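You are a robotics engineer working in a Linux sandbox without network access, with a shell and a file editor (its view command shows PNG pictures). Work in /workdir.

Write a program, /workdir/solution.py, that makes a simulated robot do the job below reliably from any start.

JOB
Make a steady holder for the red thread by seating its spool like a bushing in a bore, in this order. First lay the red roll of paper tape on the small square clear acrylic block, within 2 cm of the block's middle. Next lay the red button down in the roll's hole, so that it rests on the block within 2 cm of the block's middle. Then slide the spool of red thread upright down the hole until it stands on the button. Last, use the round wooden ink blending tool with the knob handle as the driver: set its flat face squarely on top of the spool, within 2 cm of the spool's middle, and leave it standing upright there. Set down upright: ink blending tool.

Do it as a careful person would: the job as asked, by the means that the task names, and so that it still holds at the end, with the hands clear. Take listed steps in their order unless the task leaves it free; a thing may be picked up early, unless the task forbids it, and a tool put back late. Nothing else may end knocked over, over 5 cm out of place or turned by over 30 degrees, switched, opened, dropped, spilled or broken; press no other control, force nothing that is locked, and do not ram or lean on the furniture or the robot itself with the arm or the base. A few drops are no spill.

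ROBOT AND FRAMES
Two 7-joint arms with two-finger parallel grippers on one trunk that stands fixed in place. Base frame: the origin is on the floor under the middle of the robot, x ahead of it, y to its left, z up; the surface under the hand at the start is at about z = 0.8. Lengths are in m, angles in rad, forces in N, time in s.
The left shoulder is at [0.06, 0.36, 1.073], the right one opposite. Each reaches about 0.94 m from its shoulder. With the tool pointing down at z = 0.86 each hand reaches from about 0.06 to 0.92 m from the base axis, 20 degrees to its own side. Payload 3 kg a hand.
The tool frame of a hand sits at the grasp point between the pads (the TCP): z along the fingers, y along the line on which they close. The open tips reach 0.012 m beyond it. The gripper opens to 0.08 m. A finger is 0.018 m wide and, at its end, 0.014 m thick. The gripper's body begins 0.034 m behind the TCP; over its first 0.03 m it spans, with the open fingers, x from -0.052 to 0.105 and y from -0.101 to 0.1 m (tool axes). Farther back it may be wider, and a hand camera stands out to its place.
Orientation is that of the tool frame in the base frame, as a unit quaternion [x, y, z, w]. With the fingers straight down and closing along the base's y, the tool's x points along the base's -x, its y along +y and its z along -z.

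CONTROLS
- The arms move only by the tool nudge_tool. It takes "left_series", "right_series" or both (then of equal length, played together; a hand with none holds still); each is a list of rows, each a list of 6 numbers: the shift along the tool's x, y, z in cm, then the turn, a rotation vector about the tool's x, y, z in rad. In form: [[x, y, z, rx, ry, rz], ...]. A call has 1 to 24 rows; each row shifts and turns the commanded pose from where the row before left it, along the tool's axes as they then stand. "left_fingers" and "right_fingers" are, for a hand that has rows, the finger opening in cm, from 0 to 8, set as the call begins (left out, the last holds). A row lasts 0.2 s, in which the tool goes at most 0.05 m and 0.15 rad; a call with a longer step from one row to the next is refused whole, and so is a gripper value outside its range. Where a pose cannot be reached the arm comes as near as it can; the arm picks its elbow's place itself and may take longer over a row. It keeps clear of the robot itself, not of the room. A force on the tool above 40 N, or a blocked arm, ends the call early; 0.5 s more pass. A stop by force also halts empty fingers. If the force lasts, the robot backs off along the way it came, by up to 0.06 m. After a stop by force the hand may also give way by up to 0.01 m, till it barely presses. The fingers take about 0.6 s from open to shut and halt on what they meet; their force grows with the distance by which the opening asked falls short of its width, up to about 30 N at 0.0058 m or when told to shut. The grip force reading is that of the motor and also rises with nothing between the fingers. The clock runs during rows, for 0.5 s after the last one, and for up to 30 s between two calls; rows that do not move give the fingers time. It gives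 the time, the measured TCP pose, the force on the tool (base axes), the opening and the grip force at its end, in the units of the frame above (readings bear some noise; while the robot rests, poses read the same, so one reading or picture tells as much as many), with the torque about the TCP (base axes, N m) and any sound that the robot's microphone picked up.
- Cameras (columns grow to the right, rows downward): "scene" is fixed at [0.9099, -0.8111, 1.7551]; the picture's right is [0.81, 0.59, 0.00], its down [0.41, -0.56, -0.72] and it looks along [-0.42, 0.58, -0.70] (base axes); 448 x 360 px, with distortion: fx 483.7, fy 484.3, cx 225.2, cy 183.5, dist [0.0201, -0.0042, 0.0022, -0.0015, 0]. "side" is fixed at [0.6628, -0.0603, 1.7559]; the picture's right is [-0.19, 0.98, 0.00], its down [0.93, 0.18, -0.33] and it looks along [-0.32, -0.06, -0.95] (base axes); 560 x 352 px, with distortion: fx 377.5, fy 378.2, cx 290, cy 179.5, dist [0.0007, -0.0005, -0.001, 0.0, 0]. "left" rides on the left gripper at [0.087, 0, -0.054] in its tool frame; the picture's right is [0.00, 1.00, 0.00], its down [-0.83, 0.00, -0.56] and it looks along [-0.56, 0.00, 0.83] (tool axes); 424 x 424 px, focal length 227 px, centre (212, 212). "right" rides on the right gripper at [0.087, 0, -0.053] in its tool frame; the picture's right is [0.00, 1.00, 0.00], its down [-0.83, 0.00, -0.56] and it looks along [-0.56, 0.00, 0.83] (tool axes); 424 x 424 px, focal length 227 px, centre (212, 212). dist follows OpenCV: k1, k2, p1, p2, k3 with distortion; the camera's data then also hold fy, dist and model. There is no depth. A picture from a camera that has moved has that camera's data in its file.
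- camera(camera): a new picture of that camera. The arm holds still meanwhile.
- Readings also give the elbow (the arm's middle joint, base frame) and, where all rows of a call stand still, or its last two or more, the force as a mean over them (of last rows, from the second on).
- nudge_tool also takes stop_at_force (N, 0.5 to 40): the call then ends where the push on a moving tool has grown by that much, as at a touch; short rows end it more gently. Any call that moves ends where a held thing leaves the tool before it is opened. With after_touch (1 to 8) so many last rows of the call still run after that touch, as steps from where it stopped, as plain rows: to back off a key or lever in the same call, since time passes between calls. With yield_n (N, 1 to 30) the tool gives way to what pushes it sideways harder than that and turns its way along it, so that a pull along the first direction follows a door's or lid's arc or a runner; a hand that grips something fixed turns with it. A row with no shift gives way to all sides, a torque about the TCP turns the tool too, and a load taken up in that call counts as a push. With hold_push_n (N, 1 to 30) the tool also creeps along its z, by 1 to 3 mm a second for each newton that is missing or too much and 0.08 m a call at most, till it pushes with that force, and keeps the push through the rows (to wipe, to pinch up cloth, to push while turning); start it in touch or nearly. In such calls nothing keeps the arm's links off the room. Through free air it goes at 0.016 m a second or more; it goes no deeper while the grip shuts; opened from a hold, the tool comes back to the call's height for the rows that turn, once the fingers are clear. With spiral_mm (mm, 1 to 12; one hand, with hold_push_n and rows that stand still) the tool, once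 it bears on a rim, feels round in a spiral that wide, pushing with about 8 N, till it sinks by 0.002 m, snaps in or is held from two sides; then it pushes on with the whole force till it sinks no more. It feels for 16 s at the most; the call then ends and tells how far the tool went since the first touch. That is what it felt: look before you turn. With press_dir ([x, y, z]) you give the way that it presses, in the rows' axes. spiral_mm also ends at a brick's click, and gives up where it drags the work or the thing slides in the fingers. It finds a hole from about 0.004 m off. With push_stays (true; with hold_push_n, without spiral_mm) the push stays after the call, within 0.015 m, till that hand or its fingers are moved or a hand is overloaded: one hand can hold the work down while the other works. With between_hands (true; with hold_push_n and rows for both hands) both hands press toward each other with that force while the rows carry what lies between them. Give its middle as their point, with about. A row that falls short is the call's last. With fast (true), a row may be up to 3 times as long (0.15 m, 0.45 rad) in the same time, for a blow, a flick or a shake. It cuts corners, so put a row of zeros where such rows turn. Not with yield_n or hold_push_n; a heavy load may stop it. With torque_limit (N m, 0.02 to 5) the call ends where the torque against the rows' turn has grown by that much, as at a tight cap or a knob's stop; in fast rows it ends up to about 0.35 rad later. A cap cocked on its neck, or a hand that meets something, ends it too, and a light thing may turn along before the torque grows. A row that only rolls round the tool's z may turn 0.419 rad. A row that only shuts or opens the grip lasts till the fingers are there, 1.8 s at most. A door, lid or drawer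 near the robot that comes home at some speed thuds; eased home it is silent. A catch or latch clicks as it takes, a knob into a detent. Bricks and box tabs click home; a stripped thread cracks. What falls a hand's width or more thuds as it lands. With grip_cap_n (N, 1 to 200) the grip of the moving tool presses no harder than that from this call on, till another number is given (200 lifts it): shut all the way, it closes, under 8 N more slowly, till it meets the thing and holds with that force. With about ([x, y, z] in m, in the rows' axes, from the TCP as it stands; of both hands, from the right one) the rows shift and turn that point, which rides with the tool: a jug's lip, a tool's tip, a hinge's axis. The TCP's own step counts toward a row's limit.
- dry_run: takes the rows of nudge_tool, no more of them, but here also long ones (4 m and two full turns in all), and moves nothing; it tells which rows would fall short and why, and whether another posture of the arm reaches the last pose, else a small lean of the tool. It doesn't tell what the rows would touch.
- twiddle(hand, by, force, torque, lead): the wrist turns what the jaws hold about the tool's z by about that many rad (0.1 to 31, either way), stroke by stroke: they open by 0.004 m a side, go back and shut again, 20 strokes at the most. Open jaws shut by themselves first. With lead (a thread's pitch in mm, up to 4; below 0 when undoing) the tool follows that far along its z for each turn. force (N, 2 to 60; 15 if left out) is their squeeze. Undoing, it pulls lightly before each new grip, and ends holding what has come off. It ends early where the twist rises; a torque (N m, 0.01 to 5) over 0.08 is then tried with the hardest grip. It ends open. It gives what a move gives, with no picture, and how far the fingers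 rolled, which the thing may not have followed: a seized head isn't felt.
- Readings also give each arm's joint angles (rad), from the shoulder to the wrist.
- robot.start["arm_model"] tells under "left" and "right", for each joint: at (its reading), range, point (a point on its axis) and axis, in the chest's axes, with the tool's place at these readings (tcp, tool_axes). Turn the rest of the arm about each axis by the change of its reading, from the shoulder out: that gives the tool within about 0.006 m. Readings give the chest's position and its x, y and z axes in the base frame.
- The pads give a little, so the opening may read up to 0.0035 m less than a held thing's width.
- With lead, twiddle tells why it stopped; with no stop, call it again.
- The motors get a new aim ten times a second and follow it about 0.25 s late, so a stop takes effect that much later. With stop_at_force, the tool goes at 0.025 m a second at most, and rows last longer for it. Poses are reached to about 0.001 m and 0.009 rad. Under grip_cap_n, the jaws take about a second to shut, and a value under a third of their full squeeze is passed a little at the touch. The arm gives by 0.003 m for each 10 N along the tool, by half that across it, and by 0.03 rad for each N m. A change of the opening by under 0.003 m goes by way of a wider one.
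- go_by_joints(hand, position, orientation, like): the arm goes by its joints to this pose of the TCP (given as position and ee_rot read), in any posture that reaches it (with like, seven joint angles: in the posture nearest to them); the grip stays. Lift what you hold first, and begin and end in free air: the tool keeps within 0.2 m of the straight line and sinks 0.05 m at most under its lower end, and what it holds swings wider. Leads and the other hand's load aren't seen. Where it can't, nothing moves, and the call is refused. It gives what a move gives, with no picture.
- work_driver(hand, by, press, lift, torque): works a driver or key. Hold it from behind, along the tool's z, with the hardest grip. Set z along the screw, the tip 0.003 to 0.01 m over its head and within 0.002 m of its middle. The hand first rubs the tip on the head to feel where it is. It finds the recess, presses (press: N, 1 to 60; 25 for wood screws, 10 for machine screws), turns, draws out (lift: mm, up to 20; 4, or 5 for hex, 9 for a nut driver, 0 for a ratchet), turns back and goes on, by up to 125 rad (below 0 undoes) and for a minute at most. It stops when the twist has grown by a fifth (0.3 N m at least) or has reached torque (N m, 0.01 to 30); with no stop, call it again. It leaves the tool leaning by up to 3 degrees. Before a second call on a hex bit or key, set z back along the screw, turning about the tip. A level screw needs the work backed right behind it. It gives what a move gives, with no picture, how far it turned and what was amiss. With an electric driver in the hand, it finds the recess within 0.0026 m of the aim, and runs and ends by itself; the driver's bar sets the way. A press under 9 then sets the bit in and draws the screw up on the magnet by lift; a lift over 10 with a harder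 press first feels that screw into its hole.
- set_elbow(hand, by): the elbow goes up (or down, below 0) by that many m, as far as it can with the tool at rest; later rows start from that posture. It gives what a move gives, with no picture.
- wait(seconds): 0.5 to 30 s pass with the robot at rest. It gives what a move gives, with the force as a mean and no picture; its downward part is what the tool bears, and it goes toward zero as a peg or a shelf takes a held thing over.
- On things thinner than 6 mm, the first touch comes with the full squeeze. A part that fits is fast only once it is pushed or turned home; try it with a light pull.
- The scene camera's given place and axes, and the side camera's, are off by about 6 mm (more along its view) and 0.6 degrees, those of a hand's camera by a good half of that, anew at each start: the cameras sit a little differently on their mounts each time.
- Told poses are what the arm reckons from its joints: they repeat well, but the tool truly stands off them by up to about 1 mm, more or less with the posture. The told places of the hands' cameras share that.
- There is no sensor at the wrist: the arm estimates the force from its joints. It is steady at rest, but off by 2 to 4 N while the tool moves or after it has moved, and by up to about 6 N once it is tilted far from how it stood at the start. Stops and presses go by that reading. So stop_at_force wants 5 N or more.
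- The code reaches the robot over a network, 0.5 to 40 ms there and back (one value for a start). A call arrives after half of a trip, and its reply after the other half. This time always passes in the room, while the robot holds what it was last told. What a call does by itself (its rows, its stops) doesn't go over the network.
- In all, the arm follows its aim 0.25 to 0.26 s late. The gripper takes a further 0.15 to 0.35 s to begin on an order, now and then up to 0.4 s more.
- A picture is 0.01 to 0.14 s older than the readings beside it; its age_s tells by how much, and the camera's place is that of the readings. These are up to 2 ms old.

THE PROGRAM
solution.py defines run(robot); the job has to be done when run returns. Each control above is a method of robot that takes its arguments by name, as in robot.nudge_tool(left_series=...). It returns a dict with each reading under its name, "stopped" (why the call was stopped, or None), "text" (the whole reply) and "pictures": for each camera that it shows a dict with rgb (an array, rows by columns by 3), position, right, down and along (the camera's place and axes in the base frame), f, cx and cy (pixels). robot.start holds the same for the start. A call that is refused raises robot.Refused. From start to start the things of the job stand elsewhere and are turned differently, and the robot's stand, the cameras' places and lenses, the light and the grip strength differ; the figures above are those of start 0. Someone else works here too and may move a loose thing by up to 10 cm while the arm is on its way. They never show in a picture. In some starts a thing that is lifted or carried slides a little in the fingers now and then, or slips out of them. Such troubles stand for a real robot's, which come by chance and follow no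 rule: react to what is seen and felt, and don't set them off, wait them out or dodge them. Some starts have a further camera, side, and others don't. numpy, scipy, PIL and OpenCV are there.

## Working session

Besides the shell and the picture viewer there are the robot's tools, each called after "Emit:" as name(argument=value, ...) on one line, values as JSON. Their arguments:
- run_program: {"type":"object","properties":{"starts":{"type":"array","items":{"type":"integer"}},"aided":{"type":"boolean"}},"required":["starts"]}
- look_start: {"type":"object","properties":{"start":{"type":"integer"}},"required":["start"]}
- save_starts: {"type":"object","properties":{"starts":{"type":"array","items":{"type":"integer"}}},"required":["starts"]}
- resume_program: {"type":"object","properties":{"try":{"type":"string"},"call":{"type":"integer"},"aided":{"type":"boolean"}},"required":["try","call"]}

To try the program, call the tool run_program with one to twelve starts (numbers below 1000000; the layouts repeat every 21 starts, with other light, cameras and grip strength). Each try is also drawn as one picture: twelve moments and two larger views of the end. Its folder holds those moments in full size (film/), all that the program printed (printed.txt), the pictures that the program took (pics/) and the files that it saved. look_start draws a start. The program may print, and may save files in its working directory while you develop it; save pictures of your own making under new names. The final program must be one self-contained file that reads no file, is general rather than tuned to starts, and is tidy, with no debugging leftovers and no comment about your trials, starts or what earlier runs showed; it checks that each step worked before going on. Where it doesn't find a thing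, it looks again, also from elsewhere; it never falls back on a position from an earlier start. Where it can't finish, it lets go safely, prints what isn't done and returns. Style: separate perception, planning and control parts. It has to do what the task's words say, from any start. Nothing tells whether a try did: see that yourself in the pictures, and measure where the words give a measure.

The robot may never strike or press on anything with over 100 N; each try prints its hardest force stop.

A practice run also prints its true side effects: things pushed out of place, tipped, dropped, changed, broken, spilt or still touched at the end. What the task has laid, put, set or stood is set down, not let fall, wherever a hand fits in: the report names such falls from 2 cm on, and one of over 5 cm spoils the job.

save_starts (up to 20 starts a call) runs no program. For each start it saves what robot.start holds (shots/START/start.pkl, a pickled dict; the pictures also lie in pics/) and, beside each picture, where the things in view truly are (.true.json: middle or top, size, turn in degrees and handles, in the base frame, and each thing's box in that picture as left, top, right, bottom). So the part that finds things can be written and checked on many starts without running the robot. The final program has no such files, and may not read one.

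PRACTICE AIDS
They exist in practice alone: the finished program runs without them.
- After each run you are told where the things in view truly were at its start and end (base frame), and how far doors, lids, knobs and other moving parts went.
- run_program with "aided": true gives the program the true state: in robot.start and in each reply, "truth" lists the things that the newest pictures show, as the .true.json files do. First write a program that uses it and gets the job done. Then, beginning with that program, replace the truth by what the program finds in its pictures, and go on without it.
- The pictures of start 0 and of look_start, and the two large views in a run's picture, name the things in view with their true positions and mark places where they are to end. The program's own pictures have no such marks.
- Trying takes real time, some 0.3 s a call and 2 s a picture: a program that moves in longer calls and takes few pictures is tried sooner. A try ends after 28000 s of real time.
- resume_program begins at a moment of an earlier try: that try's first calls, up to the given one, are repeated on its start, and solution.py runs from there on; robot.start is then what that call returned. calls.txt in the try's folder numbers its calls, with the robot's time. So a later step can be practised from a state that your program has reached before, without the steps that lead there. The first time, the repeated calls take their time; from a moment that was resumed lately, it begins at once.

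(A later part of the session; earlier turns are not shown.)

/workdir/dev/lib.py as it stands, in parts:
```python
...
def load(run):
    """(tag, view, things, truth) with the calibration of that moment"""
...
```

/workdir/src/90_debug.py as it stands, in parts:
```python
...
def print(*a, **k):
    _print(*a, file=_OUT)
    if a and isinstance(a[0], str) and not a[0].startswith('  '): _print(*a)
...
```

```bash
cd /workdir; cat src/30_planning.py src/40_control.py
```

```text
# =====================================================================================
# Planning
# =====================================================================================

FINGERS_DOWN = Rotation.from_quat([0, 1, 0, 0])
WRIST_BEHIND_TCP = 0.207
WRIST_OFFSET = 0.088
WRIST_REACH = (0.235, 0.708)  # nearest and farthest from the shoulder, with a margin
TURN_RANGE = (-1.8, 3.35)     # that the last joint allows, counted from the arm's own direction
FINGERTIP = 12.6 * MM         # beyond the TCP
FINGER_WIDTH = 18 * MM
FINGER_ROOM = 16 * MM         # opening beyond a thing's width when taking it or letting it go
LEANS = (0.0, 0.25, 0.42, 0.6)
LOOK_DISTANCE = 85 * MM       # from the TCP to the top of what is looked at
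CAMERA_PLACE = np.array([87, 0, -54]) * MM  # in the tool frame
UNDER_CAMERA = 82 * MM        # along the tool's x
CARRY_GAP = 30 * MM           # over the table and its low clutter; a load is kept low in case it slips
PASSING_GAP = 10 * MM         # from the things of the job


@dataclass(frozen=True)
class Pose:
    """A pose of the TCP. The camera looks along the compass angle heading; lean raises its side."""
    position: np.ndarray
    heading: float
    lean: float = 0.0

    @property
    def axes(self):
        return (Rotation.from_euler("z", self.heading) * FINGERS_DOWN * Rotation.from_euler("y", self.lean)).as_matrix()

    def moved(self, shift):
        return replace(self, position=self.position + shift)

    def at_least(self, z):
        return replace(self, position=at_height(self.position, max(z, self.position[2])))


@dataclass(frozen=True)
class Reach:
    """Where an arm can go. spin is the way, +1 or -1, in which its last joint turns farther."""
    shoulder: np.ndarray
    spin: float

    def bearing(self, point):
        return float(np.arctan2(point[1] - self.shoulder[1], point[0] - self.shoulder[0]))

    def heading(self, point, turn):
        return self.bearing(point) + self.spin * turn

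    def headings(self, point):
        return self.heading(point, np.radians(np.arange(-90, 181, 15)))

    def margin(self, pose):
        """How far a pose lies within reach; below zero it does not."""
        if not TURN_RANGE[0] <= self.spin * (pose.heading - self.bearing(pose.position)) <= TURN_RANGE[1]:
            return -1.0
        along = pose.axes[:, 2]
        flange = pose.position - WRIST_BEHIND_TCP * along - self.shoulder
        outward = flange - (flange @ along) * along
        distance = np.linalg.norm(flange - WRIST_OFFSET * outward / np.linalg.norm(outward))
        return float(min(distance - WRIST_REACH[0], WRIST_REACH[1] - distance))

    def path(self, start, goal, step):
        """Poses from start to goal that swing round the shoulder, so that they stay within reach."""
        first, last = (np.array([gap(pose.position, self.shoulder), self.bearing(pose.position), pose.position[2],
                                 pose.heading, pose.lean]) for pose in (start, goal))
        change = last - first
        length = np.linalg.norm([change[0], change[1] * max(first[0], last[0]), change[2]])
        count = int(max(1, np.ceil(length / step), np.ceil(np.hypot(*change[3:]) / 0.135)))
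        return [Pose(at_height(self.shoulder + radius * level(angle), z), heading, lean)
                for radius, angle, z, heading, lean in np.linspace(first, last, count + 1)[1:]]


def vantage(point, heading, lean=0.0, ahead=0.0, distance=LOOK_DISTANCE):
    """The pose from which a point lies at (ahead, 0, distance) in the tool frame."""
    pose = Pose(point, heading, lean)
    return pose.moved(-pose.axes @ np.array([ahead, 0.0, distance]))


def nearest_vantage(reach, point, heading, ahead, distance, lowest, lean=0.0):
    """The reachable vantage that is turned least from heading, or None."""
    poses = [vantage(point, option, lean, ahead, distance).at_least(lowest)
             for option in [heading, *reach.headings(point)]]
    return min((pose for pose in poses if reach.margin(pose) > 0),
               key=lambda pose: abs(pose.heading - heading), default=None)


def survey_vantages(reach, point, heading, lowest, distance=LOOK_DISTANCE):
    """Up to three reachable poses that show a point from well apart, the handiest first."""
    wishes = [(turn, 0.0, lean) for lean in (0.0, -0.3) for turn in (0.0, 1.5, -1.5)]
    wishes += [(0.0, UNDER_CAMERA, 0.0), (0.0, 0.0, 0.4), (0.0, -50 * MM, 0.0), (1.5, -90 * MM, -0.3), (-1.5, -90 * MM, -0.3)]
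    poses, rays = [], []
    for turn, ahead, lean in wishes:
        pose = nearest_vantage(reach, point, heading + reach.spin * turn, ahead, distance + max(0.0, -ahead), lowest, lean)
        if pose is not None and len(poses) < 3:
            ray = point - pose.position - pose.axes @ CAMERA_PLACE
            ray /= np.linalg.norm(ray)
            if all(ray @ other < np.cos(0.5) for other in rays):
                poses.append(pose)
                rays.append(ray)
    return poses


def overhead_vantage(reach, point, heading, lowest):
    """A reachable pose with the camera straight over a point, or None."""
    poses = (nearest_vantage(reach, point, heading, CAMERA_PLACE[0] - 0.14 * np.tan(lean), LOOK_DISTANCE, lowest, lean)
             for lean in LEANS)
    return next(filter(None, poses), None)


def aiming_vantages(reach, point, place, load, obstacles):
    """Poses beside a point from which it shows past a load: a low one, then higher ones."""
    poses = []
    for higher in (0.0, 35 * MM, 70 * MM):
        options = [lowest_pass(replace(place, position=point + aside * level(place.heading)), load, obstacles)
                   .moved(higher * UP) for aside in (60 * MM, 45 * MM, 25 * MM, 0.0)]
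        poses += [pose for pose in options if reach.margin(pose) > 0][:1]
    return poses


def calibration_tour(reach, body, lowest):
    """Reachable poses that show a thing from many sides and in many parts of the picture."""
    tour = [vantage(body.top, reach.heading(body.foot, turn), 0.0, ahead, LOOK_DISTANCE + higher).at_least(lowest)
            for turn, ahead, higher in ((3.0, -0.05, 0), (2.2, 0.07, 0), (1.5, 0, 0.05), (0.6, 0.07, 0),
                                        (-0.4, -0.06, 0), (-1.5, 0, 0))]
    return [pose for pose in tour if reach.margin(pose) > 0]


def tip_depth(lean):
    """How far the fingertips' lowest edge is under the TCP."""
    return FINGERTIP * np.cos(lean) + FINGER_WIDTH / 2 * abs(np.sin(lean))


def grip_pose(body, heading, lean):
    """The pose in which a standing thing is gripped; the fingertips end as low at any lean."""
    return Pose(body.point(body.shape.grip_height + tip_depth(lean) - FINGERTIP), heading, lean)


def hand_points(pose, opening, load=None):
    """Points on the fingers, under the palm and round the foot of a load (given in the tool frame)."""
    points = [(x, side * (opening / 2 + out), z) for side in (-1, 1) for x in (-9 * MM, 0, 9 * MM)
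              for z, widest in ((FINGERTIP, 14 * MM), (0, 17 * MM), (-17 * MM, 28 * MM))
              for out in np.linspace(0, widest, 4)]
    points += product(np.linspace(-0.052, 0.105, 17), np.linspace(-0.1, 0.1, 21), [-34 * MM])
    if load is not None:
        points += list(load.ring(load.shape.radius, 0.0))
    return pose.position + np.array(points) @ pose.axes.T


def clearance(points, obstacles):
    """The least distance from points, come down from above, to the given bodies."""
    least = 1.0
    for body in obstacles:
        spread = np.hypot(*body.axis[:2])
        for radius, height, _ in body.shape.outline:
            centre = body.point(MM * height)
            beside = np.hypot(*(points - centre)[:, :2].T) - MM * radius
            above = points[:, 2] - centre[2] - MM * radius * spread
            least = min(least, np.maximum(beside, above).min())
    return float(least)


def lowest_pass(pose, load, obstacles):
    """The pose at the least height at which the hand and its load are clear of everything."""
    points = hand_points(pose, load.shape.grip_width, load)
    rise = TABLE_Z + CARRY_GAP - points[:, 2].min()
    while clearance(points + rise * UP, obstacles) < PASSING_GAP:
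        rise += 3 * MM
    return pose.moved(rise * UP)


def carry_route(reach, start, goal, load, obstacles):
    """Waypoints that keep a load low and lift it over what is in the way."""
    poses = [lowest_pass(pose, load, obstacles) for pose in [start, *reach.path(start, goal, 14 * MM)]]
    heights = [pose.position[2] for pose in poses]
    floor = min(start.position[2], goal.position[2])
    return [pose.at_least(max(floor, *heights[max(0, index - 1):index + 2])) for index, pose in enumerate(poses)] + [goal]


def clutter_under(pose, opening, clutter):
    """The area in cm2 of unknown things at or just beside the places of the fingertips."""
    local = (clutter - pose.position) @ Pose(pose.position, pose.heading).axes
    under = (np.abs(local[:, 0]) < 13 * MM) & (np.abs(local[:, 1]) < opening / 2 + 19 * MM)
    return 0.04 * under.sum()


def best_grip(reach, body, lean, obstacles, clutter=None, near=None):
    """(cost, pose) of the best heading in which to hold a standing thing, or (inf, None)."""
    opening = body.shape.grip_width + FINGER_ROOM
    best = (np.inf, None)
    for heading in reach.headings(body.foot):
        pose = grip_pose(body, heading, lean)
        margin = min(reach.margin(pose), reach.margin(pose.moved(0.08 * UP)))
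        room = clearance(hand_points(pose, opening), obstacles) if margin > 0 else -1
        if room > 1 * MM:
            cost = (0.2 * abs(heading - (reach.bearing(body.foot) if near is None else near))
                    + max(0, 15 * MM - room) / (3 * MM) + max(0, 30 * MM - margin) / (30 * MM))
            if clutter is not None and body.shape.grip_height < 30 * MM:
                cost += clutter_under(pose, opening, clutter)
            best = min(best, (cost, pose), key=lambda option: option[0])
    return best


@dataclass(frozen=True)
class Transfer:
    """Which arm takes a thing in which pose, and in which pose it sets it down."""
    side: str
    pick: Pose
    place: Pose
    foot: np.ndarray  # where the thing is then to stand


def plan_transfer(reaches, body, foot, obstacles, favourite=None):
    """The easiest way to bring a standing thing's foot to a new place, or None."""
    plans = []
    for side, reach in reaches.items():
        for lean in LEANS:
            pick_lean = 0.0 if body.shape is BUTTON and lean < 0.5 else lean  # a button falls flat by itself
            pick_cost, pick = best_grip(reach, body, pick_lean, obstacles)
            place_cost, place = best_grip(reach, Body(body.shape, foot), lean, obstacles,
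                                          near=reach.heading(foot, np.pi / 2))
            if pick and place:
                plans.append((pick_cost + place_cost + 6 * lean + 0.3 * (side != favourite), Transfer(side, pick, place, foot)))
    return min(plans, key=lambda plan: plan[0], default=(0, None))[1]


def plan_relay(reaches, body, foot, spots, obstacles):
    """A transfer to one of the spots from which a thing can be brought on to foot, or None."""
    plans = (plan_transfer(reaches, body, spot, obstacles) for spot in spots
             if plan_transfer(reaches, Body(body.shape, spot), foot, obstacles))
    return next(filter(None, plans), None)


def side_grips(reach, body, obstacles):
    """Reachable grips on a lying thing that have its top toward the camera, the most useful first."""
    ends = [body] if body.shape.droop else [body, body.turned(np.pi * UP)]
    for lean, lying, turns in product((-0.26, -0.1, 0.05), ends, (0, -1, 1)):
        heading = np.arctan2(-lying.axis[1], -lying.axis[0]) + 2 * np.pi * turns
        pose = Pose(lying.point(body.shape.grip_height), heading, lean).at_least(body.ground + tip_depth(lean) + 1.2 * MM)
        room = clearance(hand_points(pose, body.shape.grip_width + FINGER_ROOM), obstacles)
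        if min(reach.margin(pose), reach.margin(pose.moved(0.08 * UP))) > 0 and room > 1 * MM:
            yield pose, lying


def plan_righting(reaches, body, spots, obstacles):
    """A transfer that tips a lying thing up onto one of the spots, and the body as it is taken."""
    lean = max(lean for lean in np.arange(0.8, 1.26, 0.05)
               if hand_points(Pose(body.shape.grip_height * UP, 0.0, lean), 0.0)[:, 2].min() > 10 * MM)
    plans = []
    for side, reach in reaches.items():
        for (pick, lying), spot, turn in product(list(side_grips(reach, body, obstacles))[:1], spots, (2.8, 2.4, 2.0)):
            place = Pose(spot + body.shape.grip_height * UP, reach.heading(spot, turn), lean)
            room = clearance(hand_points(place, body.shape.grip_width + FINGER_ROOM), obstacles)
            if min(reach.margin(place), reach.margin(place.moved(0.08 * UP))) > 0 and room > PASSING_GAP:
                plans.append((pick.lean, Transfer(side, pick, place, spot), lying))
    return min(plans, key=lambda plan: plan[0], default=(0, None, None))[1:]


def free_spots(home, taken):
    """Places on the table clear of the taken points: a thing's home, then places between the arms."""
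    spots = [np.array([x, y, TABLE_Z]) for x in (0.42, 0.48, 0.36) for y in (0.0, 0.08, -0.08, 0.16, -0.16)]
    return [spot for spot in [home, *spots] if spot is not None
            and all(gap(spot, point) > (40 * MM if spot is home else 70 * MM) for point in taken)]


def survey_stations(side, round_):
    """Poses from which one hand's camera sees its half of the table; each round differs."""
    sign = 1 if side == "left" else -1
    rounds = ([(x, 0.2, 1.08, 0.0) for x in (0.36, 0.52, 0.68)],
              [(0.40, 0.16, 1.03, -0.6), (0.42, 0.38, 1.03, 0.0), (0.62, 0.36, 1.03, 0.0), (0.66, 0.16, 1.03, -0.6)],
              [(0.36, 0.24, 1.14, 0.5), (0.55, 0.17, 1.14, -0.9), (0.72, 0.22, 1.14, 0.0)])
    return [Pose(np.array([x, sign * y, z]), sign * heading, 0.15) for x, y, z, heading in rounds[round_]]


def parking_pose(side):
    sign = 1 if side == "left" else -1
    return Pose(np.array([0.33, sign * 0.62, 1.12]), sign * 0.6)


# =====================================================================================
# Control
# =====================================================================================

FAST_STEP = 45 * MM   # per row of 0.2 s
CARRY_STEP = 16 * MM
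TOUCH_STEP = 2 * MM
TOUCH_FORCE = 6.0
WIDE_OPEN = 80 * MM
MOST_ROWS = 24
DWELL_ROWS = 3  # for the arm to come to rest


class Slipped(Trouble):
    """A load has left the fingers; body is where it would have been had it stayed."""

    def __init__(self, body):
        super().__init__(f"the {body.shape.name} slipped out of the fingers")
        self.body = body


class Arm:
    """One arm with its gripper and camera. It keeps track of the pose that it was last told."""

    def __init__(self, robot, side):
        self.robot, self.side = robot, side
        self.readings = start = robot.start
        model = start["arm_model"][side]
        shoulder = np.array(start["chest position"]) + np.array(model["point"][1]) @ np.array(start["chest axes"])
        self.reach = Reach(shoulder, float(np.sign(np.dot(model["axis"][6], model["tool_axes"][2]))))
        self.aim = Pose(self.tcp, 0.0)
        self.aim_axes = self.axes
        self.adopt_pose()
        self.camera = Camera(start["pictures"][side], self.tcp, self.axes)
        self.load = None  # the held body, in the tool frame

    @property
    def tcp(self):
        return np.array(self.readings[self.side + "_position"])

    @property
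    def axes(self):
        return Rotation.from_quat(self.readings[self.side + "_ee_rot"]).as_matrix()

    @property
    def opening(self):
        return self.readings[self.side + "_width"]

    @property
    def carried(self):
        """The held body in the base frame, as a list of one or none."""
        if self.load is None:
            return []
        return [replace(self.load, foot=self.tcp + self.axes @ self.load.foot, axis=self.axes @ self.load.axis)]

    def take(self, body):
        self.load = replace(body, foot=(body.foot - self.tcp) @ self.axes, axis=body.axis @ self.axes)

    def adopt_pose(self):
        """Take the measured pose as the aim, as the robot does when it is stopped."""
        closing, along = self.axes[:, 1], self.axes[:, 2]
        turn = np.arctan2(-closing[0], closing[1]) - self.aim.heading
        heading = self.aim.heading + (turn + np.pi) % (2 * np.pi) - np.pi
        self.aim = Pose(self.tcp, heading, float(np.arctan2(-along @ level(heading), -along[2])))
        self.aim_axes = self.axes

    def play(self, poses, opening=None, **options):
        """Go through the poses, one a row; gives the reason if the robot stopped early."""
        for first in range(0, len(poses), MOST_ROWS):
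            rows, position, axes = [], self.aim.position, self.aim_axes
            for pose in poses[first:first + MOST_ROWS]:
                turn = Rotation.from_matrix(axes.T @ pose.axes).as_rotvec()
                rows.append([*map(float, 100 * (pose.position - position) @ axes), *map(float, turn)])
                position, axes = pose.position, pose.axes
            orders = {self.side + "_series": rows}
            if opening is not None:
                orders[self.side + "_fingers"] = float(np.clip(100 * opening, 0, 8))
            try:
                self.readings = self.robot.nudge_tool(**orders, **options)
            except self.robot.Refused as refusal:
                raise Trouble(f"the robot refused a move ({refusal})") from refusal
            self.aim, self.aim_axes = pose, axes
            if self.readings["stopped"]:
                return self.readings["stopped"]
        return None

    def move(self, *waypoints, opening=None):
        """Go through poses in free air."""
        goal = waypoints[-1]
        for _ in range(3):
            step = FAST_STEP if self.load is None else CARRY_STEP
            poses = [pose for start, end in zip([self.aim, *waypoints], waypoints) for pose in self.reach.path(start, end, step)]
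            stopped = self.play(poses + [goal] * DWELL_ROWS, opening)
            turn = Rotation.from_matrix(goal.axes.T @ self.axes).magnitude()
            if not stopped and np.linalg.norm(self.tcp - goal.position) < 4 * MM and turn < 0.025:
                return self.check_load()
            self.adopt_pose()
            self.check_load()
            if stopped:
                raise Trouble(f"the {self.side} arm was stopped ({stopped})")
            waypoints = [goal]
        raise Trouble(f"the {self.side} arm cannot reach {goal.position.round(3)}")

    def travel(self, goal, height, opening=None):
        """Go to a pose by way of a safe height of the TCP."""
        if self.aim.position[2] < height - 2 * MM:
            self.move(self.aim.at_least(height))
        self.move(goal.at_least(height), opening=opening)
        if goal.position[2] < height:
            self.move(goal)

    def settle(self, position, local=np.zeros(3), within=0.2 * MM):
        """Take out the last level error of a point that is fixed in the tool frame."""
        for _ in range(4):
            error = at_height(position - self.tcp - self.axes @ local, 0.0)
            if np.linalg.norm(error) < within:
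                break
            self.play([self.aim.moved(error)] * (1 + DWELL_ROWS))

    def lower(self, depth, force=TOUCH_FORCE, step=TOUCH_STEP):
        """Go straight down by depth at most; True if the hand was stopped by a touch."""
        start = self.aim
        stopped = self.play(self.reach.path(start, start.moved(-depth * UP), step), stop_at_force=force)
        if stopped:
            self.aim = replace(start, position=at_height(start.position, self.tcp[2]))
        self.check_load()
        return bool(stopped)

    def set_opening(self, opening):
        self.play([self.aim], opening)

    def check_load(self):
        if self.load is not None and self.opening < self.load.shape.grip_width - 12 * MM:
            body, self.load = self.carried[0], None
            raise Slipped(body)

    def look(self):
        picture = self.robot.camera(camera=self.side)["pictures"][self.side]
        return View(np.asarray(picture["rgb"]), self.camera, self.tcp, self.axes, self.opening, self.carried)
```

```bash
cd /workdir; cat src/50_bench.py src/60_job.py
```

```text
# =====================================================================================
# Looking and handling
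# =====================================================================================

SHAPES = (ROLL, BUTTON, SPOOL, TOOL)
SURVEY_ROUNDS = 3
HEADROOM = 10 * MM  # between the empty hand and the tallest thing


class Bench:
    """The two arms and what is known of the things on the table."""

    def __init__(self, robot):
        self.arms = {side: Arm(robot, side) for side in ("left", "right")}
        self.reaches = {side: arm.reach for side, arm in self.arms.items()}
        self.busy = None    # the side of the arm that is over the table while the other is parked
        self.things = {}    # shape: body, as last seen
        self.traces = {}    # shape: the point near which a thing went missing
        self.homes = {}     # shape: where a thing last stood on the table
        self.leads = {shape: [] for shape in SHAPES}  # further places where a thing may be
        self.fallen = set()  # shapes that may no longer stand as they did
        self.block = None   # the middle of the block's top face
        self.block_leads = []

    def others(self, shape):
        return [body for body in self.things.values() if body.shape is not shape]

    def spots_for(self, shape):
        taken = [body.middle for body in self.others(shape)] + ([] if self.block is None else [self.block])
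        return free_spots(self.homes.get(shape), taken)

    # ----- moving -----

    def safe_height(self, arm):
        """The height of the TCP at which the empty hand passes over everything."""
        tallest = max([TABLE_Z + TOOL.height] + [body.top[2] for body in self.things.values()])
        hang = max(tip_depth(0.6), arm.aim.position[2] - hand_points(arm.aim, 0.0)[:, 2].min())
        return tallest + hang + HEADROOM

    def go(self, arm, pose, opening=None):
        if arm.load is None:
            arm.travel(pose, self.safe_height(arm), opening)
        else:
            arm.move(*carry_route(arm.reach, arm.aim, pose, arm.load, self.others(arm.load.shape)))

    def use(self, side):
        """An arm, with the other one out of its way."""
        if self.busy != side:
            for other in self.arms.values():
                if other.side != side:
                    self.go(other, parking_pose(other.side))
            self.busy = side
        return self.arms[side]

    def look_from(self, arm, pose):
        self.go(arm, pose, WIDE_OPEN)
        return arm.look()

    def arm_to_see(self, point, exactly=False):
        """The arm that best shows a point from several sides."""
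        def merit(side):
            reach = self.reaches[side]
            count = len(survey_vantages(reach, point, reach.bearing(point), 0.0))
            return count > 1 and (self.arms[side].camera.calibrated or not exactly), side == self.busy, count
        return self.use(max(self.arms, key=merit))

    def views_round(self, point):
        """Views of the table round a point, from different sides."""
        arm = self.arm_to_see(point)
        poses = survey_vantages(arm.reach, point, arm.reach.bearing(point), self.safe_height(arm), 0.14)
        return [self.look_from(arm, pose) for pose in poses]

    # ----- finding -----

    def survey(self, round_, shapes, block=False):
        """Look over the whole table with both hands and note where the things seem to be."""
        views = []
        arms = sorted(self.arms.values(), key=lambda arm: arm.side != self.busy)
        self.busy = None
        for stations in zip(*(survey_stations(arm.side, round_) for arm in arms)):
            for arm, station in zip(arms, stations):
                self.go(arm, station, 0.0)
            views += [arm.look() for arm in arms]
        for shape in shapes:
            self.leads[shape] = self.leads_in(views, shape)[:3]
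            self.follow_lead(shape)
        if block:
            self.block_leads = rank_blocks(views)[:4]

    def leads_in(self, views, shape):
        """Likely places of a thing, except where another thing was seen more surely."""
        return [lead for lead in rank(views, shape, shape in self.fallen)
                if not any(gap(lead.middle, other.middle) < 15 * MM and other.score > lead.score for other in self.others(shape))]

    def follow_lead(self, shape):
        if self.leads[shape]:
            self.things[shape] = self.leads[shape].pop(0)

    def lose(self, body, fallen=False):
        """Note that a thing is not where it was thought to be."""
        self.things.pop(body.shape, None)
        self.traces[body.shape] = at_height(body.middle, TABLE_Z)
        if fallen:
            self.fallen.add(body.shape)

    def whereabouts(self, shape):
        """The likeliest place of a thing. One that is missing is sought near by, then everywhere."""
        if shape not in self.things and shape in self.traces:
            leads = self.leads_in(self.views_round(self.traces.pop(shape)), shape)
            self.leads[shape][:0] = [lead for lead in leads[:2] if lead.score > shape.least_score - 0.05]
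        if shape not in self.things:
            self.follow_lead(shape)
        for round_ in range(SURVEY_ROUNDS):
            if shape not in self.things:
                self.survey(round_, [shape])
        if shape not in self.things:
            raise Trouble(f"the {shape.name} is nowhere to be seen")
        return self.things[shape]

    def find_block(self):
        """Find the block and confirm it from close by."""
        if self.block is not None:
            self.block_leads.insert(0, Block(self.block, 1.0))
        for round_ in range(SURVEY_ROUNDS):
            if not self.block_leads:
                self.survey(round_, [], block=True)
            while self.block_leads:
                lead = self.block_leads.pop(0).middle
                sightings = [block for view in self.views_round(lead) for block in search_blocks(view, lead, 0.12)[:1]]
                best = max(sightings, key=lambda block: block.score, default=None)
                agreeing = [block.middle for block in sightings if gap(block.middle, best.middle) < 15 * MM]
                if len(agreeing) > 1 and best.score > 0.75:
                    self.block = np.mean(agreeing, axis=0) + UP * (BLOCK_HEIGHT / 2 + 2 * MM)
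                    return self.block
        raise Trouble("the small acrylic block is nowhere to be seen")

    def calibrate(self, arm):
        """Find how an arm's camera sits on its mount by viewing one thing from all round."""
        tours = [(body, calibration_tour(arm.reach, body, self.safe_height(arm)))
                 for body in self.things.values() if body.shape is not TOOL and not body.lying]
        body, tour = max(tours, key=lambda option: len(option[1]) - (option[0].shape is BUTTON), default=(None, []))
        if len(tour) < 4:
            raise Trouble(f"the {arm.side} camera has nothing to be calibrated on")
        views, others = [], self.others(body.shape)
        for pose in tour:
            views.append(self.look_from(arm, pose))
            seen = recognise(views[-1], body, others)
            if seen is None:
                return self.lose(body)
            if gap(seen.foot, body.foot) > 20 * MM:
                return self.note(seen)
        arm.camera.calibrated = all(arm.camera.calibrate([(view, fit(view, body, 14, others)) for view in views])
                                    for _ in range(2))
        if not arm.camera.calibrated:
            self.note(seen)

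    def note(self, body):
        self.things[body.shape] = body

    def measure(self, arm, guess, heading=None):
        """A thing's exact place from two sides, and the views; None if it is not near the guess."""
        others = self.others(guess.shape)
        heading = arm.aim.heading if heading is None else heading
        summit = at_height(guess.middle, max(guess.top[2], guess.middle[2]))
        views = []
        for pose in survey_vantages(arm.reach, summit, heading, self.safe_height(arm)):
            views.append(self.look_from(arm, pose))
            for earlier in views[:-1]:
                body = triangulate([earlier, views[-1]], guess, others)
                if body is not None:
                    self.note(body)
                    return body, [earlier, views[-1]]
        return None, views

    # ----- handling -----

    def plan(self, body, foot):
        """The next transfer on a thing's way to a place, and the body as it is then taken."""
        others = self.others(body.shape)
        if body.lying:
            return plan_righting(self.reaches, body, self.spots_for(body.shape), others)
        return (plan_transfer(self.reaches, body, foot, others, self.busy)
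                or plan_relay(self.reaches, body, foot, self.spots_for(body.shape), others)), body

    def fetch(self, shape, foot):
        """Pick a thing up to bring its foot to a place; gives the arm and the pose for that place."""
        refuted = []
        for _ in range(12):
            guess = self.whereabouts(shape)
            plan = self.plan(guess, foot)[0]
            if plan is None:
                self.things.pop(shape)
                continue
            arm = self.use(plan.side)
            if not arm.camera.calibrated:
                self.calibrate(arm)
                continue
            body, views = self.measure(arm, guess, plan.pick.heading)
            if body is None:
                self.lose(guess)
                if any(gap(guess.middle, point) < 20 * MM for point in refuted):
                    self.traces.pop(shape)
                refuted.append(guess.middle)
                continue
            plan, body = self.plan(body, foot)
            if plan is None or plan.side != arm.side:
                continue
            pick = plan.pick
            if not body.lying:
                pick = best_grip(arm.reach, body, pick.lean, self.others(shape), clutter_round(views[0], body))[1]
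                if abs(body.foot[2] - TABLE_Z) < 6 * MM:
                    self.homes[shape] = body.foot
            if self.grasp(arm, body, pick):
                if plan.foot is foot:
                    return arm, plan.place
                self.release(arm, self.set_down(arm, plan.place, plan.foot))
        raise Trouble(f"the {shape.name} could not be picked up")

    def grasp(self, arm, body, pose):
        """Close the fingers round a measured thing; False if that fails."""
        shape, others = body.shape, self.others(body.shape)
        pose = pose.moved(UP * max(0.0, TABLE_Z - body.ground))
        summit = body.ground + (2 * shape.radius if body.lying else shape.height)
        self.go(arm, pose.at_least(summit + tip_depth(pose.lean) + 10 * MM), shape.grip_width + FINGER_ROOM)
        arm.settle(pose.position, within=0.6 * MM)
        still = fit(arm.look(), body, 4, others)
        if gap(still.foot, body.foot) > 3 * MM or still.score < 0.6 * shape.least_score:
            return False
        arm.lower(arm.tcp[2] - pose.position[2] - 4 * MM, step=4 * MM)
        if arm.tcp[2] < pose.position[2] + 7 * MM:
            arm.settle(pose.position, within=0.6 * MM)
            arm.lower(arm.tcp[2] - pose.position[2], step=1 * MM)
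        if abs(arm.tcp[2] - pose.position[2]) < 1.5 * MM:
            arm.set_opening(0.0)
            if abs(arm.opening - shape.grip_width) < 3.5 * MM:
                closing = arm.axes[:, 1]
                arm.take(body.moved(closing * ((arm.tcp - body.point(shape.grip_height)) @ closing)))
                self.things.pop(shape)
                return True
        self.let_go(arm, shape)
        return False

    def let_go(self, arm, shape):
        """Open the fingers and draw the hand straight up."""
        arm.load = None
        arm.set_opening(shape.grip_width + FINGER_ROOM)
        arm.move(arm.aim.at_least(self.safe_height(arm)))

    def bring(self, arm, place, foot):
        """Move the load's foot exactly to a point, with the hand turned as in place."""
        self.go(arm, replace(place, position=foot - place.axes @ arm.load.foot))
        arm.settle(foot, arm.load.foot)

    def set_down(self, arm, place, foot):
        """Lower the load over a point till it touches; gives the body as it then stands."""
        self.bring(arm, place, foot + 14 * MM * UP)
        touched = arm.lower(10 * MM)
        if not touched:
            arm.settle(foot, arm.load.foot)
            if not arm.lower(25 * MM, step=1.5 * MM):
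                raise Trouble(f"nothing was under the {arm.load.shape.name}")
        return Body(arm.load.shape, at_height(arm.carried[0].foot, foot[2]), score=1.0)

    def release(self, arm, body):
        self.note(body)
        self.let_go(arm, body.shape)

    def set_aside(self, shape):
        spot = self.spots_for(shape)[0]
        arm, place = self.fetch(shape, spot)
        self.release(arm, self.set_down(arm, place, spot))

    def put_back(self):
        """Set whatever is held down on a free spot."""
        for arm in self.arms.values():
            for body in arm.carried:
                arm.adopt_pose()
                for spot in self.spots_for(body.shape):
                    place = best_grip(arm.reach, Body(body.shape, spot), arm.aim.lean, self.others(body.shape),
                                      near=arm.aim.heading)[1]
                    if place is not None:
                        self.release(arm, self.set_down(arm, place, spot))
                        break


# =====================================================================================
# The job
# =====================================================================================

MOST_TROUBLES = 5
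PUSH_FORCE = 20.0


class Job:
    """The four steps. Each has an action and a check that raises Trouble unless its result holds."""

    def __init__(self, robot):
        self.bench = Bench(robot)
        self.steps = (("lay the roll on the block", self.lay_roll, self.check_roll),
                      ("lay the button in the roll's hole", self.lay_button, self.check_button),
                      ("slide the spool into the roll", self.seat_spool, self.check_spool),
                      ("stand the tool on the spool", self.stand_tool, self.check_tool))
        self.done = 0

    def views_of(self, arm, place, point):
        """Views of the point to which a load is to go, taken one by one as they are needed."""
        bench = self.bench
        for pose in aiming_vantages(arm.reach, point, place, arm.load, bench.others(arm.load.shape)):
            yield bench.look_from(arm, pose)

    def aim_at(self, arm, place, shape):
        """See the thing that the load is to go on once more, past the load."""
        target = self.bench.things[shape]
        for view in self.views_of(arm, place, target.top):
            seen = fit(view, target, 10, self.bench.others(shape))
            if seen.score >= shape.least_score:
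                self.bench.note(seen)
                return seen
        raise Trouble(f"the {shape.name} is no longer in its place")

    def inspect(self, shape, support):
        """Measure a thing that should stand on a point; gives it and the views."""
        bench = self.bench
        guess = bench.things.get(shape, Body(shape, support))
        body, views = bench.measure(bench.arm_to_see(support, exactly=True), guess)
        if body is None:
            bench.lose(guess, fallen=True)
            raise Trouble(f"the {shape.name} does not stand where it was set")
        if gap(body.foot, support) > 10 * MM or abs(body.foot[2] - support[2]) > 20 * MM:
            raise Trouble(f"the {shape.name} is off its place")
        return body, views

    def lay_roll(self):
        bench = self.bench
        block = bench.find_block()
        arm, place = bench.fetch(ROLL, block)
        sightings = (found for view in self.views_of(arm, place, block) for found in search_blocks(view, block, 15 * MM))
        if not any(found.score > 0.6 for found in sightings):
            raise Trouble("the block is no longer in its place")
        bench.release(arm, bench.set_down(arm, place, block))

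    def check_roll(self):
        roll = self.inspect(ROLL, self.bench.block)[0]
        if abs(roll.foot[2] - self.bench.block[2]) > 5 * MM:
            raise Trouble("the block is not under the roll")

    def lay_button(self):
        """The fingers do not fit into the hole, so the button is let go with their tips at its rim."""
        bench = self.bench
        arm, place = bench.fetch(BUTTON, bench.things[ROLL].top)
        roll = self.aim_at(arm, place, ROLL)
        bench.bring(arm, place, roll.top + UP * (tip_depth(place.lean) + 1.5 * MM + (place.axes @ arm.load.foot)[2]))
        bench.let_go(arm, BUTTON)

    def check_button(self):
        bench = self.bench
        roll = bench.things[ROLL]
        arm = bench.arm_to_see(roll.top, exactly=True)
        view = bench.look_from(arm, overhead_vantage(arm.reach, roll.top, arm.aim.heading, bench.safe_height(arm)))
        button = Body(BUTTON, roll.foot, score=1.0)
        if not button_in_hole(view, fit(view, roll, others=[button])):
            bench.lose(button, fallen=True)
            raise Trouble("the button does not lie flat in the roll's hole")
        bench.note(button)

    def seat_spool(self):
        bench = self.bench
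        arm, place = bench.fetch(SPOOL, bench.things[ROLL].top)
        roll = self.aim_at(arm, place, ROLL)
        spool = bench.set_down(arm, place, roll.top)
        start = arm.aim
        arm.lower(13 * MM, force=PUSH_FORCE, step=1 * MM)
        arm.move(start)
        bench.release(arm, spool)

    def check_spool(self):
        bench = self.bench
        spool, views = self.inspect(SPOOL, bench.things[ROLL].top)
        roll, spool = fit_spool_in_roll(views, bench.things[ROLL], spool, [])
        bench.note(roll)
        bench.note(spool)
        if max(gap(spool.foot, roll.foot), gap(spool.top, roll.foot)) > 2.5 * MM:
            raise Trouble("the spool does not stand upright in the middle of the roll's hole")

    def stand_tool(self):
        bench = self.bench
        arm, place = bench.fetch(TOOL, bench.things[SPOOL].top)
        spool = self.aim_at(arm, place, SPOOL)
        bench.release(arm, bench.set_down(arm, place, spool.top))

    def check_tool(self):
        self.inspect(TOOL, self.bench.things[SPOOL].top)

    def recover(self, trouble):
        """Free the hands, and go back to an earlier step if its result no longer holds."""
        if isinstance(trouble, Slipped):
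            self.bench.lose(trouble.body, fallen=True)
        self.bench.put_back()

    def run(self):
        self.bench.survey(0, (ROLL, SPOOL, TOOL, BUTTON), block=True)
        trouble = None
        for _ in range(MOST_TROUBLES):
            try:
                if trouble:
                    self.recover(trouble)
                for _, act, check in self.steps[self.done:]:
                    act()
                    check()
                    self.done += 1
                return
            except Trouble as error:
                print("Trying again:", error)
                trouble = error


def run(robot):
    job = Job(robot)
    job.run()
    for arm in job.bench.arms.values():
        job.bench.go(arm, parking_pose(arm.side))
    print("steps done:", job.done)
```

```bash
cd /workdir; cat src/90_debug.py; cat dev/base.py; cat dev/ins.py; cat dev/e15.py; cat dev/e21.py; cat shots/0/*.true.json | head -c 3500
```

```text
# ---- debug shim ----
import pickle, traceback, functools, time as _time
_LOG = []
_OUT = open('debug.txt', 'w', buffering=1); _print = print
def print(*a, **k):
    _print(*a, file=_OUT)
    if a and isinstance(a[0], str) and not a[0].startswith('  '): _print(*a)
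_SHORT = {'red paper tape roll': 'roll', 'small acrylic block': 'block', 'thread spool': 'spool', 'ink blending tool': 'tool', 'button': 'btn'}
_STACK = []
class _Spy:
    def __init__(s, robot):
        s._r = robot; s.start = robot.start; s.Refused = robot.Refused; s.last = robot.start; s.n = 0; s.seen = {}
    def _truth(s, r):
        for t in r.get('truth') or []:
            if t['name'] in _SHORT:
                k = _SHORT[t['name']]; c = np.array(t['centre'])
                if k == 'btn':
                    old = s.seen.setdefault('btns', [])
                    if not any(np.linalg.norm(c - o) < 0.0015 for o in old): old.append(c); print('      TRUE btn', c, t['tilt'])
                elif k not in s.seen or np.linalg.norm(s.seen[k][0] - c) > 0.0005 or s.seen[k][1] != t['tilt']:
                    s.seen[k] = (c, t['tilt']); print('      TRUE', k, c, t['tilt'])
    def nudge_tool(s, **kw):
        s.n += 1
        r = s.last = s._r.nudge_tool(**kw); side = 'left' if 'left_series' in kw else 'right'
        print(f"    {s.n} {'/'.join(_STACK[-2:])} {side[0]} rows {len(kw[side+'_series'])} t {r['time']} p {r[side+'_position']} F {r[side+'_contact_force']} w {r[side+'_width']}", (r['stopped'] or '')[:150], *[f'{k}={v}' for k, v in r.items() if 'sound' in k or 'heard' in k])
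        return r
    def camera(s, camera):
        s.n += 1
        r = s._r.camera(camera=camera)
        _LOG.append((f"{s.n} {'/'.join(_STACK[-3:-1])}", camera, r['pictures'][camera], {k: v for k, v in s.last.items() if k not in ('pictures', 'truth')}, r.get('truth'), _CTX()))
        print(f'    {s.n} pic {len(_LOG)-1}'); s._truth(r)
        if _BENCH and camera in _BENCH[0].arms:
            arm = _BENCH[0].arms[camera]
            for b in arm.carried:
                for t in r.get('truth') or []:
                    d = np.array(t['centre']) - b.middle
                    if t['name'] in _SHORT and np.linalg.norm(d) < 0.03: print('  HAND', b.shape.name, 'true-believed (tool mm)', (d @ arm.axes * 1000).round(1), 'tilt', t['tilt'])
        return r
    def __getattr__(s, k):
        f = getattr(s._r, k)
        def g(**kw):
            s.n += 1; r = f(**kw); print('   ', s.n, k, r.get('stopped'))
            if 'left_position' in r: s.last = r
            return r
        return g
def _fmt(v):
    if isinstance(v, Body): return f'{v.shape.name}{(v.foot*1000).round(1).tolist()}' + ('' if v.axis[2] > 0.99999 else f'ax{v.axis.round(3).tolist()}') + f's{v.score:.2f}'
    if isinstance(v, Block): return f'block{(v.middle*1000).round().tolist()}s{v.score:.2f}'
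    if isinstance(v, Pose): return f'pose{(v.position*1000).round(1).tolist()}h{v.heading:.2f}l{v.lean:.2f}'
    if isinstance(v, Transfer): return f'{v.side} {_fmt(v.pick)} {_fmt(v.place)}'
    if isinstance(v, Arm): return v.side
    if isinstance(v, View): return 'view'
    if isinstance(v, (list, tuple)): return '[' + ', '.join(_fmt(x) for x in v[:5]) + ']'
    if isinstance(v, np.ndarray): return str((v*1000).round(1).tolist()) if v.size < 7 else 'arr'
    return str(v)
def _wrap(f, name, show=True):
    @functools.wraps(f)
    def g(*a, **k):
        _STACK.append(name)
        try:
            r = f(*a, **k)
        except Trouble as t:
            print('  !!', name, t); raise
        finally:
            _STACK.pop()
        if show and 'rank_blocks' not in _STACK: print('  >', name, _fmt(r), (a[0].error * 1000).round(1) if isinstance(a[0], Camera) else '')
        return r
    return g
_BENCH = []
def _CTX():
    if not _BENCH: return None
    b = _BENCH[0]
    pack = lambda x: (x.shape.name, x.foot, x.axis, x.score)
    return dict(told={s: (a.camera.told_place, a.camera.told_axes) for s, a in b.arms.items()}, error={s: a.camera.error.copy() for s, a in b.arms.items()}, cal={s: a.camera.calibrated for s, a in b.arms.items()},
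                things=[pack(x) for x in b.things.values()], carried={s: [pack(x) for x in a.carried] for s, a in b.arms.items()})
_init = Bench.__init__
def _binit(s, r): _init(s, r); _BENCH[:] = [s]
Bench.__init__ = _binit
for _n in ('rank', 'rank_blocks', 'triangulate', 'recognise', 'button_in_hole', 'plan_transfer', 'search_blocks', 'fit_in_hand', 'plan_righting', 'fit_spool_in_roll', 'plan_relay'):
    if _n in globals(): globals()[_n] = _wrap(globals()[_n], _n)
for _c, _quiet in ((Job, ('views_of',)), (Bench, ('others', 'safe_height', 'explained', 'note', 'follow_lead', 'go', 'use', 'look_from', 'spots_for', 'plan', 'arm_to_see', 'views_round'))):
    for _n, _f in list(vars(_c).items()):
        if callable(_f) and not _n.startswith('_') and _n not in _quiet: setattr(_c, _n, _wrap(_f, _n))
for _n in ('settle', 'lower', 'set_opening', 'look'): setattr(Arm, _n, _wrap(getattr(Arm, _n), _n, False))
Camera.calibrate = _wrap(Camera.calibrate, 'camcal')
_run = run
def run(robot):
    t0 = _time.process_time()
    try:
        _run(_Spy(robot))
    except Exception:
        traceback.print_exc(); print(traceback.format_exc())
    print('cpu', round(_time.process_time() - t0))
    pickle.dump(_LOG, open('log.pkl', 'wb'))
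import numpy as np, pickle, json
from scipy.spatial.transform import Rotation as Rot
def down(yaw=0.0, lean=0.0):
    return Rot.from_euler('z', yaw) * Rot.from_quat([0,1,0,0]) * Rot.from_euler('y', lean)
class W: last=None; log=[]; truth=None
class A:
    def __init__(s, robot, side):
        s.r=robot; s.side=side
        if W.last is None: W.last=robot.start; W.truth=robot.start.get('truth')
        s.sync()
    def sync(s): s.cp=s.p; s.cR=s.R
    @property
    def p(s): return np.array(W.last[s.side+'_position'])
    @property
    def R(s): return Rot.from_quat(W.last[s.side+'_ee_rot'])
    def go(s,p,R=None,f=None,step=0.04,astep=0.14,say=True,hold=0,**kw):
        R=s.cR if R is None else R; p=np.array(p,float); p0,R0=s.cp,s.cR
        rv=(R0.inv()*R).as_rotvec()
        n=int(max(1,np.ceil(np.linalg.norm(p-p0)/step),np.ceil(np.linalg.norm(rv)/astep)))
        rows=[list(map(float,np.r_[(R0*Rot.from_rotvec(rv*i/n)).inv().apply((p-p0)/n)*100,rv/n])) for i in range(n)]+[[0.]*6]*hold
        s.cp,s.cR=p,R
        for i in range(0,len(rows),24):
            a={s.side+'_series':rows[i:i+24]}
            if f is not None: a[s.side+'_fingers']=f
            W.last=s.r.nudge_tool(**a,**kw)
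            if W.last['stopped']: s.sync(); break
        if say: s.say('go',p,R)
        return W.last
    def settle(s,p,R=None,n=3,tol=0.0002):
        p=np.array(p,float)
        for i in range(n):
            e=p-s.p
            if np.linalg.norm(e)<tol: break
            s.go(s.cp+e,None,say=False); s.say('  settle',p,R)
    def say(s,tag,p=None,R=None):
        l=W.last
        print(tag,'t',l['time'],'p',s.p,'err',None if p is None else ((s.p-np.array(p))*1000).round(1),None if R is None else (R.inv()*s.R).as_rotvec().round(4),'F',l[s.side+'_contact_force'],'w',l[s.side+'_width'],l[s.side+'_finger_force'],'stop',(l['stopped'] or '')[:60],*[f'{k}={v}' for k,v in l.items() if not k.startswith(('left','right','chest','stop')) and k not in('text','time','stopped','truth','pictures','arm_model')])
    def grip(s,f,n=1,**kw):
        W.last=s.r.nudge_tool(**{s.side+'_series':[[0]*6]*n,s.side+'_fingers':f},**kw); s.say('grip')
    def pic(s,tag,cam=None,show=()):
        cam=cam or s.side
        r=s.r.camera(camera=cam); W.truth=r.get('truth')
        W.log.append((tag,cam,r['pictures'][cam],{k:v for k,v in W.last.items() if k not in('pictures',)},r.get('truth')))
        print('pic',tag,[(x['name'].split()[-1],x['centre'],x['tilt']) for x in (W.truth or []) if x['name'].split()[-1] in show])
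        return r['pictures'][cam]
def dump(name='log.pkl'): pickle.dump(W.log,open(name,'wb'))
def truth(name):
    return [np.array(x['centre']) for x in W.truth if x['name']==name]
class Ins:
    def __init__(s,H,b,hole,sign=1,axis='y'):
        s.H=H; s.b=np.array(b); s.hole=np.array(hole); s.R0=H.R
        u=s.R0.apply([sign,0,0] if axis=='y' else [0,sign,0]); u[2]=0; s.u=u/np.linalg.norm(u); s.v=np.cross([0,0,1],s.u); s.bias=np.zeros(3)
    def pose(s,x,h,a,t=0,c=0):
        Rn=Rot.from_rotvec(s.v*a+s.u*c)*s.R0
        return s.hole+s.u*x+s.v*t+[0,0,h]-Rn.apply(s.b),Rn
    def foot(s):
        f=s.H.p+s.H.R.apply(s.b)-s.hole; return np.array([f@s.u,f@s.v,f[2]])
    def F(s): return np.array([np.dot(W.last[s.H.side+'_contact_force'],a) for a in (s.u,s.v,[0,0,1])])
    def rep(s,tag):
        S=['spool','roll','block']
        print('##',tag,'s,t,h',(s.foot()*1000).round(1),'tilt',round(np.degrees((s.H.R*s.R0.inv()).as_rotvec()@s.v),1),'F',s.F().round(1),'T',np.round([np.dot(W.last[s.H.side+'_ft_torque'],a) for a in (s.u,s.v)],2),(W.last['stopped'] or '')[:50],[(x['name'].split()[-1],x['centre'],x['tilt']) for x in W.last['truth'] if x['name'].split()[-1] in S][:3])
    def step(s,F,a,x=0,c=0,gain=0.7,tag='',dmax=0.004):
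        f=s.foot(); s.bias[:2]+=gain*(np.array([x,0])-f[:2]); s.bias[2]-=np.clip((F-s.F()[2])/2000,-dmax,dmax)
        s.H.go(*s.pose(x+s.bias[0],s.bias[2],a,s.bias[1],c),step=0.0015,astep=0.025,say=False); s.rep(f'{tag} F{F} a{a}')
import re
def peak():
    m=re.search(r'at (\d+) N',W.last['stopped'] or ''); return float(m.group(1)) if m else 0
def run(robot):
    R=A(robot,'right'); R0=down(0.3); S=['spool','roll']
    top=np.array([0.660,-0.060,0.8715+0.0126-0.0005])
    for v in (0.03,0.05,0.07,0.09,0.11,0.13,0.15,0.18,0.21):
        R.go(top+[0,0,0.02],R0,say=False)
        R.go(top-[0,0,0.025],R0,step=v*0.2,say=False)
        f=peak(); print('v',v,'peak',f,'p',R.p,[(x['name'].split()[-1],x['centre'],x['tilt']) for x in W.last['truth'] if x['name'].split()[-1] in S][:3])
        R.sync(); R.go(R.p+[0,0,0.02],say=False); R.pic(f'v{v}',show=S)
        c=truth('thread spool')[0]; top[:2]=c[:2]; top[2]=c[2]+0.0215+0.0126
        if f>75: break
    dump()
import numpy as np, json
from scipy.spatial.transform import Rotation as Rot
def down(yaw=0.0, lean=0.0):
    return Rot.from_euler('z', yaw) * Rot.from_quat([0,1,0,0]) * Rot.from_euler('y', lean)
def run(robot):
    st=robot.start
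    print(st['text'][:1500])
    p=np.array(st['left_position']); R=Rot.from_quat(st['left_ee_rot'])
    r=robot.dry_run(left_series=[[*map(float,R.inv().apply(np.array([0.5,-0.209,0.9])-p)*100),0,0,0]]); print(r['text'])
    r=robot.nudge_tool(left_series=[[*map(float,R.inv().apply(np.array([0.5,-0.209,0.9])-p)*100),0,0,0]]); print(r['text'])cat: 'shots/0/*.true.json': No such file or directory
```

```bash
cd /workdir; ls shots | head -50 | tr '\n' ' '; ls shots/0 shots/0/* pics | head -30; f=$(find . -name "*.true.json" | head -1); echo $f; python3 -c "
import json,sys
d=json.load(open('$f'))
d=d if isinstance(d,list) else d.get('things',d)
for t in d: print(t)
"
```

```text
0 1 10 11 12 13 14 15 16 17 18 19 2 20 21 22 23 24 25 26 27 28 29 3 30 31 32 33 34 35 36 37 38 39 4 5 6 7 8 9 shots/0/start.pkl

pics:

shots/0:
pics
start.pkl

shots/0/pics:
000_left.json
000_left.png
000_left.true.json
000_right.json
000_right.png
000_right.true.json
000_scene.json
000_scene.png
000_scene.true.json
000_side.json
000_side.png
000_side.true.json
./shots/3/pics/000_side.true.json
{'name': 'red paper tape roll', 'centre': [0.476, -0.167, 0.807], 'size': [0.042, 0.04, 0.015], 'yaw': -82.0, 'tilt': 0, 'foot_top_z': [0.8, 0.815], 'box': [285, 130, 297, 144]}
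{'name': 'small acrylic block', 'centre': [0.712, -0.008, 0.809], 'size': [0.048, 0.048, 0.01], 'yaw': -75.0, 'tilt': 0, 'foot_top_z': [0.804, 0.814], 'box': [224, 187, 243, 207]}
{'name': 'button', 'centre': [0.416, -0.197, 0.802], 'size': [0.022, 0.021, 0.004], 'yaw': 38.0, 'tilt': 0, 'foot_top_z': [0.8, 0.804], 'box': [302, 123, 309, 129]}
{'name': 'thread spool', 'centre': [0.588, 0.353, 0.821], 'size': [0.028, 0.028, 0.043], 'yaw': -23.0, 'tilt': 0, 'foot_top_z': [0.8, 0.843], 'box': [292, 296, 302, 308]}
{'name': 'ink blending tool', 'centre': [0.462, 0.05, 0.832], 'size': [0.032, 0.032, 0.065], 'yaw': -61.0, 'tilt': 0, 'foot_top_z': [0.8, 0.865], 'box': [307, 189, 317, 201]}
{'name': 'button', 'centre': [0.555, -0.2, 0.802], 'size': [0.022, 0.021, 0.004], 'yaw': -90.0, 'tilt': 0, 'foot_top_z': [0.8, 0.804], 'box': [263, 131, 270, 137]}
{'name': 'medium silver snowflake', 'centre': [0.727, 0.003, 0.804], 'size': [0.05, 0.05, 0.0], 'yaw': -88.0, 'tilt': 0, 'foot_top_z': [0.804, 0.804], 'box': [222, 198, 235, 209]}
{'name': 'large silver snowflake', 'centre': [0.784, -0.034, 0.804], 'size': [0.07, 0.061, 0.0], 'yaw': -33.0, 'tilt': 0, 'foot_top_z': [0.804, 0.804], 'box': [200, 185, 220, 205]}
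{'name': 'white card panel', 'centre': [0.768, -0.005, 0.804], 'size': [0.108, 0.14, 0.001], 'yaw': -129.0, 'tilt': 0, 'foot_top_z': [0.803, 0.804], 'box': [190, 179, 243, 226]}
{'name': 'grid paper pad', 'centre': [0.774, -0.011, 0.802], 'size': [0.432, 0.318, 0.004], 'yaw': -90.0, 'tilt': 0, 'foot_top_z': [0.8, 0.803], 'box': [164, 131, 277, 280]}
{'name': 'small silver snowflake', 'centre': [0.769, 0.033, 0.804], 'size': [0.035, 0.031, 0.0], 'yaw': -67.0, 'tilt': 0, 'foot_top_z': [0.804, 0.804], 'box': [213, 209, 225, 219]}
{'name': 'aqua snowflake', 'centre': [0.882, -0.178, 0.817], 'size': [0.05, 0.05, 0.002], 'yaw': -77.0, 'tilt': 0, 'foot_top_z': [0.816, 0.817], 'box': [166, 154, 181, 168]}
{'name': 'large acrylic block', 'centre': [0.655, 0.275, 0.806], 'size': [0.084, 0.064, 0.012], 'yaw': -82.0, 'tilt': 0, 'foot_top_z': [0.8, 0.812], 'box': [255, 263, 284, 298]}
{'name': 'scratched cutting plate', 'centre': [0.901, -0.157, 0.814], 'size': [0.186, 0.136, 0.003], 'yaw': -96.0, 'tilt': 0, 'foot_top_z': [0.812, 0.815], 'box': [147, 140, 191, 197]}
{'name': 'white background card', 'centre': [0.67, 0.4, 0.8], 'size': [0.075, 0.1, 0.0], 'yaw': -94.0, 'tilt': 0, 'foot_top_z': [0.8, 0.8], 'box': [256, 308, 293, 341]}
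{'name': 'silver sparkle pen', 'centre': [0.664, -0.368, 0.806], 'size': [0.011, 0.011, 0.139], 'yaw': 95.0, 'tilt': 90, 'foot_top_z': [0.8, 0.811], 'box': [225, 99, 234, 115]}
```

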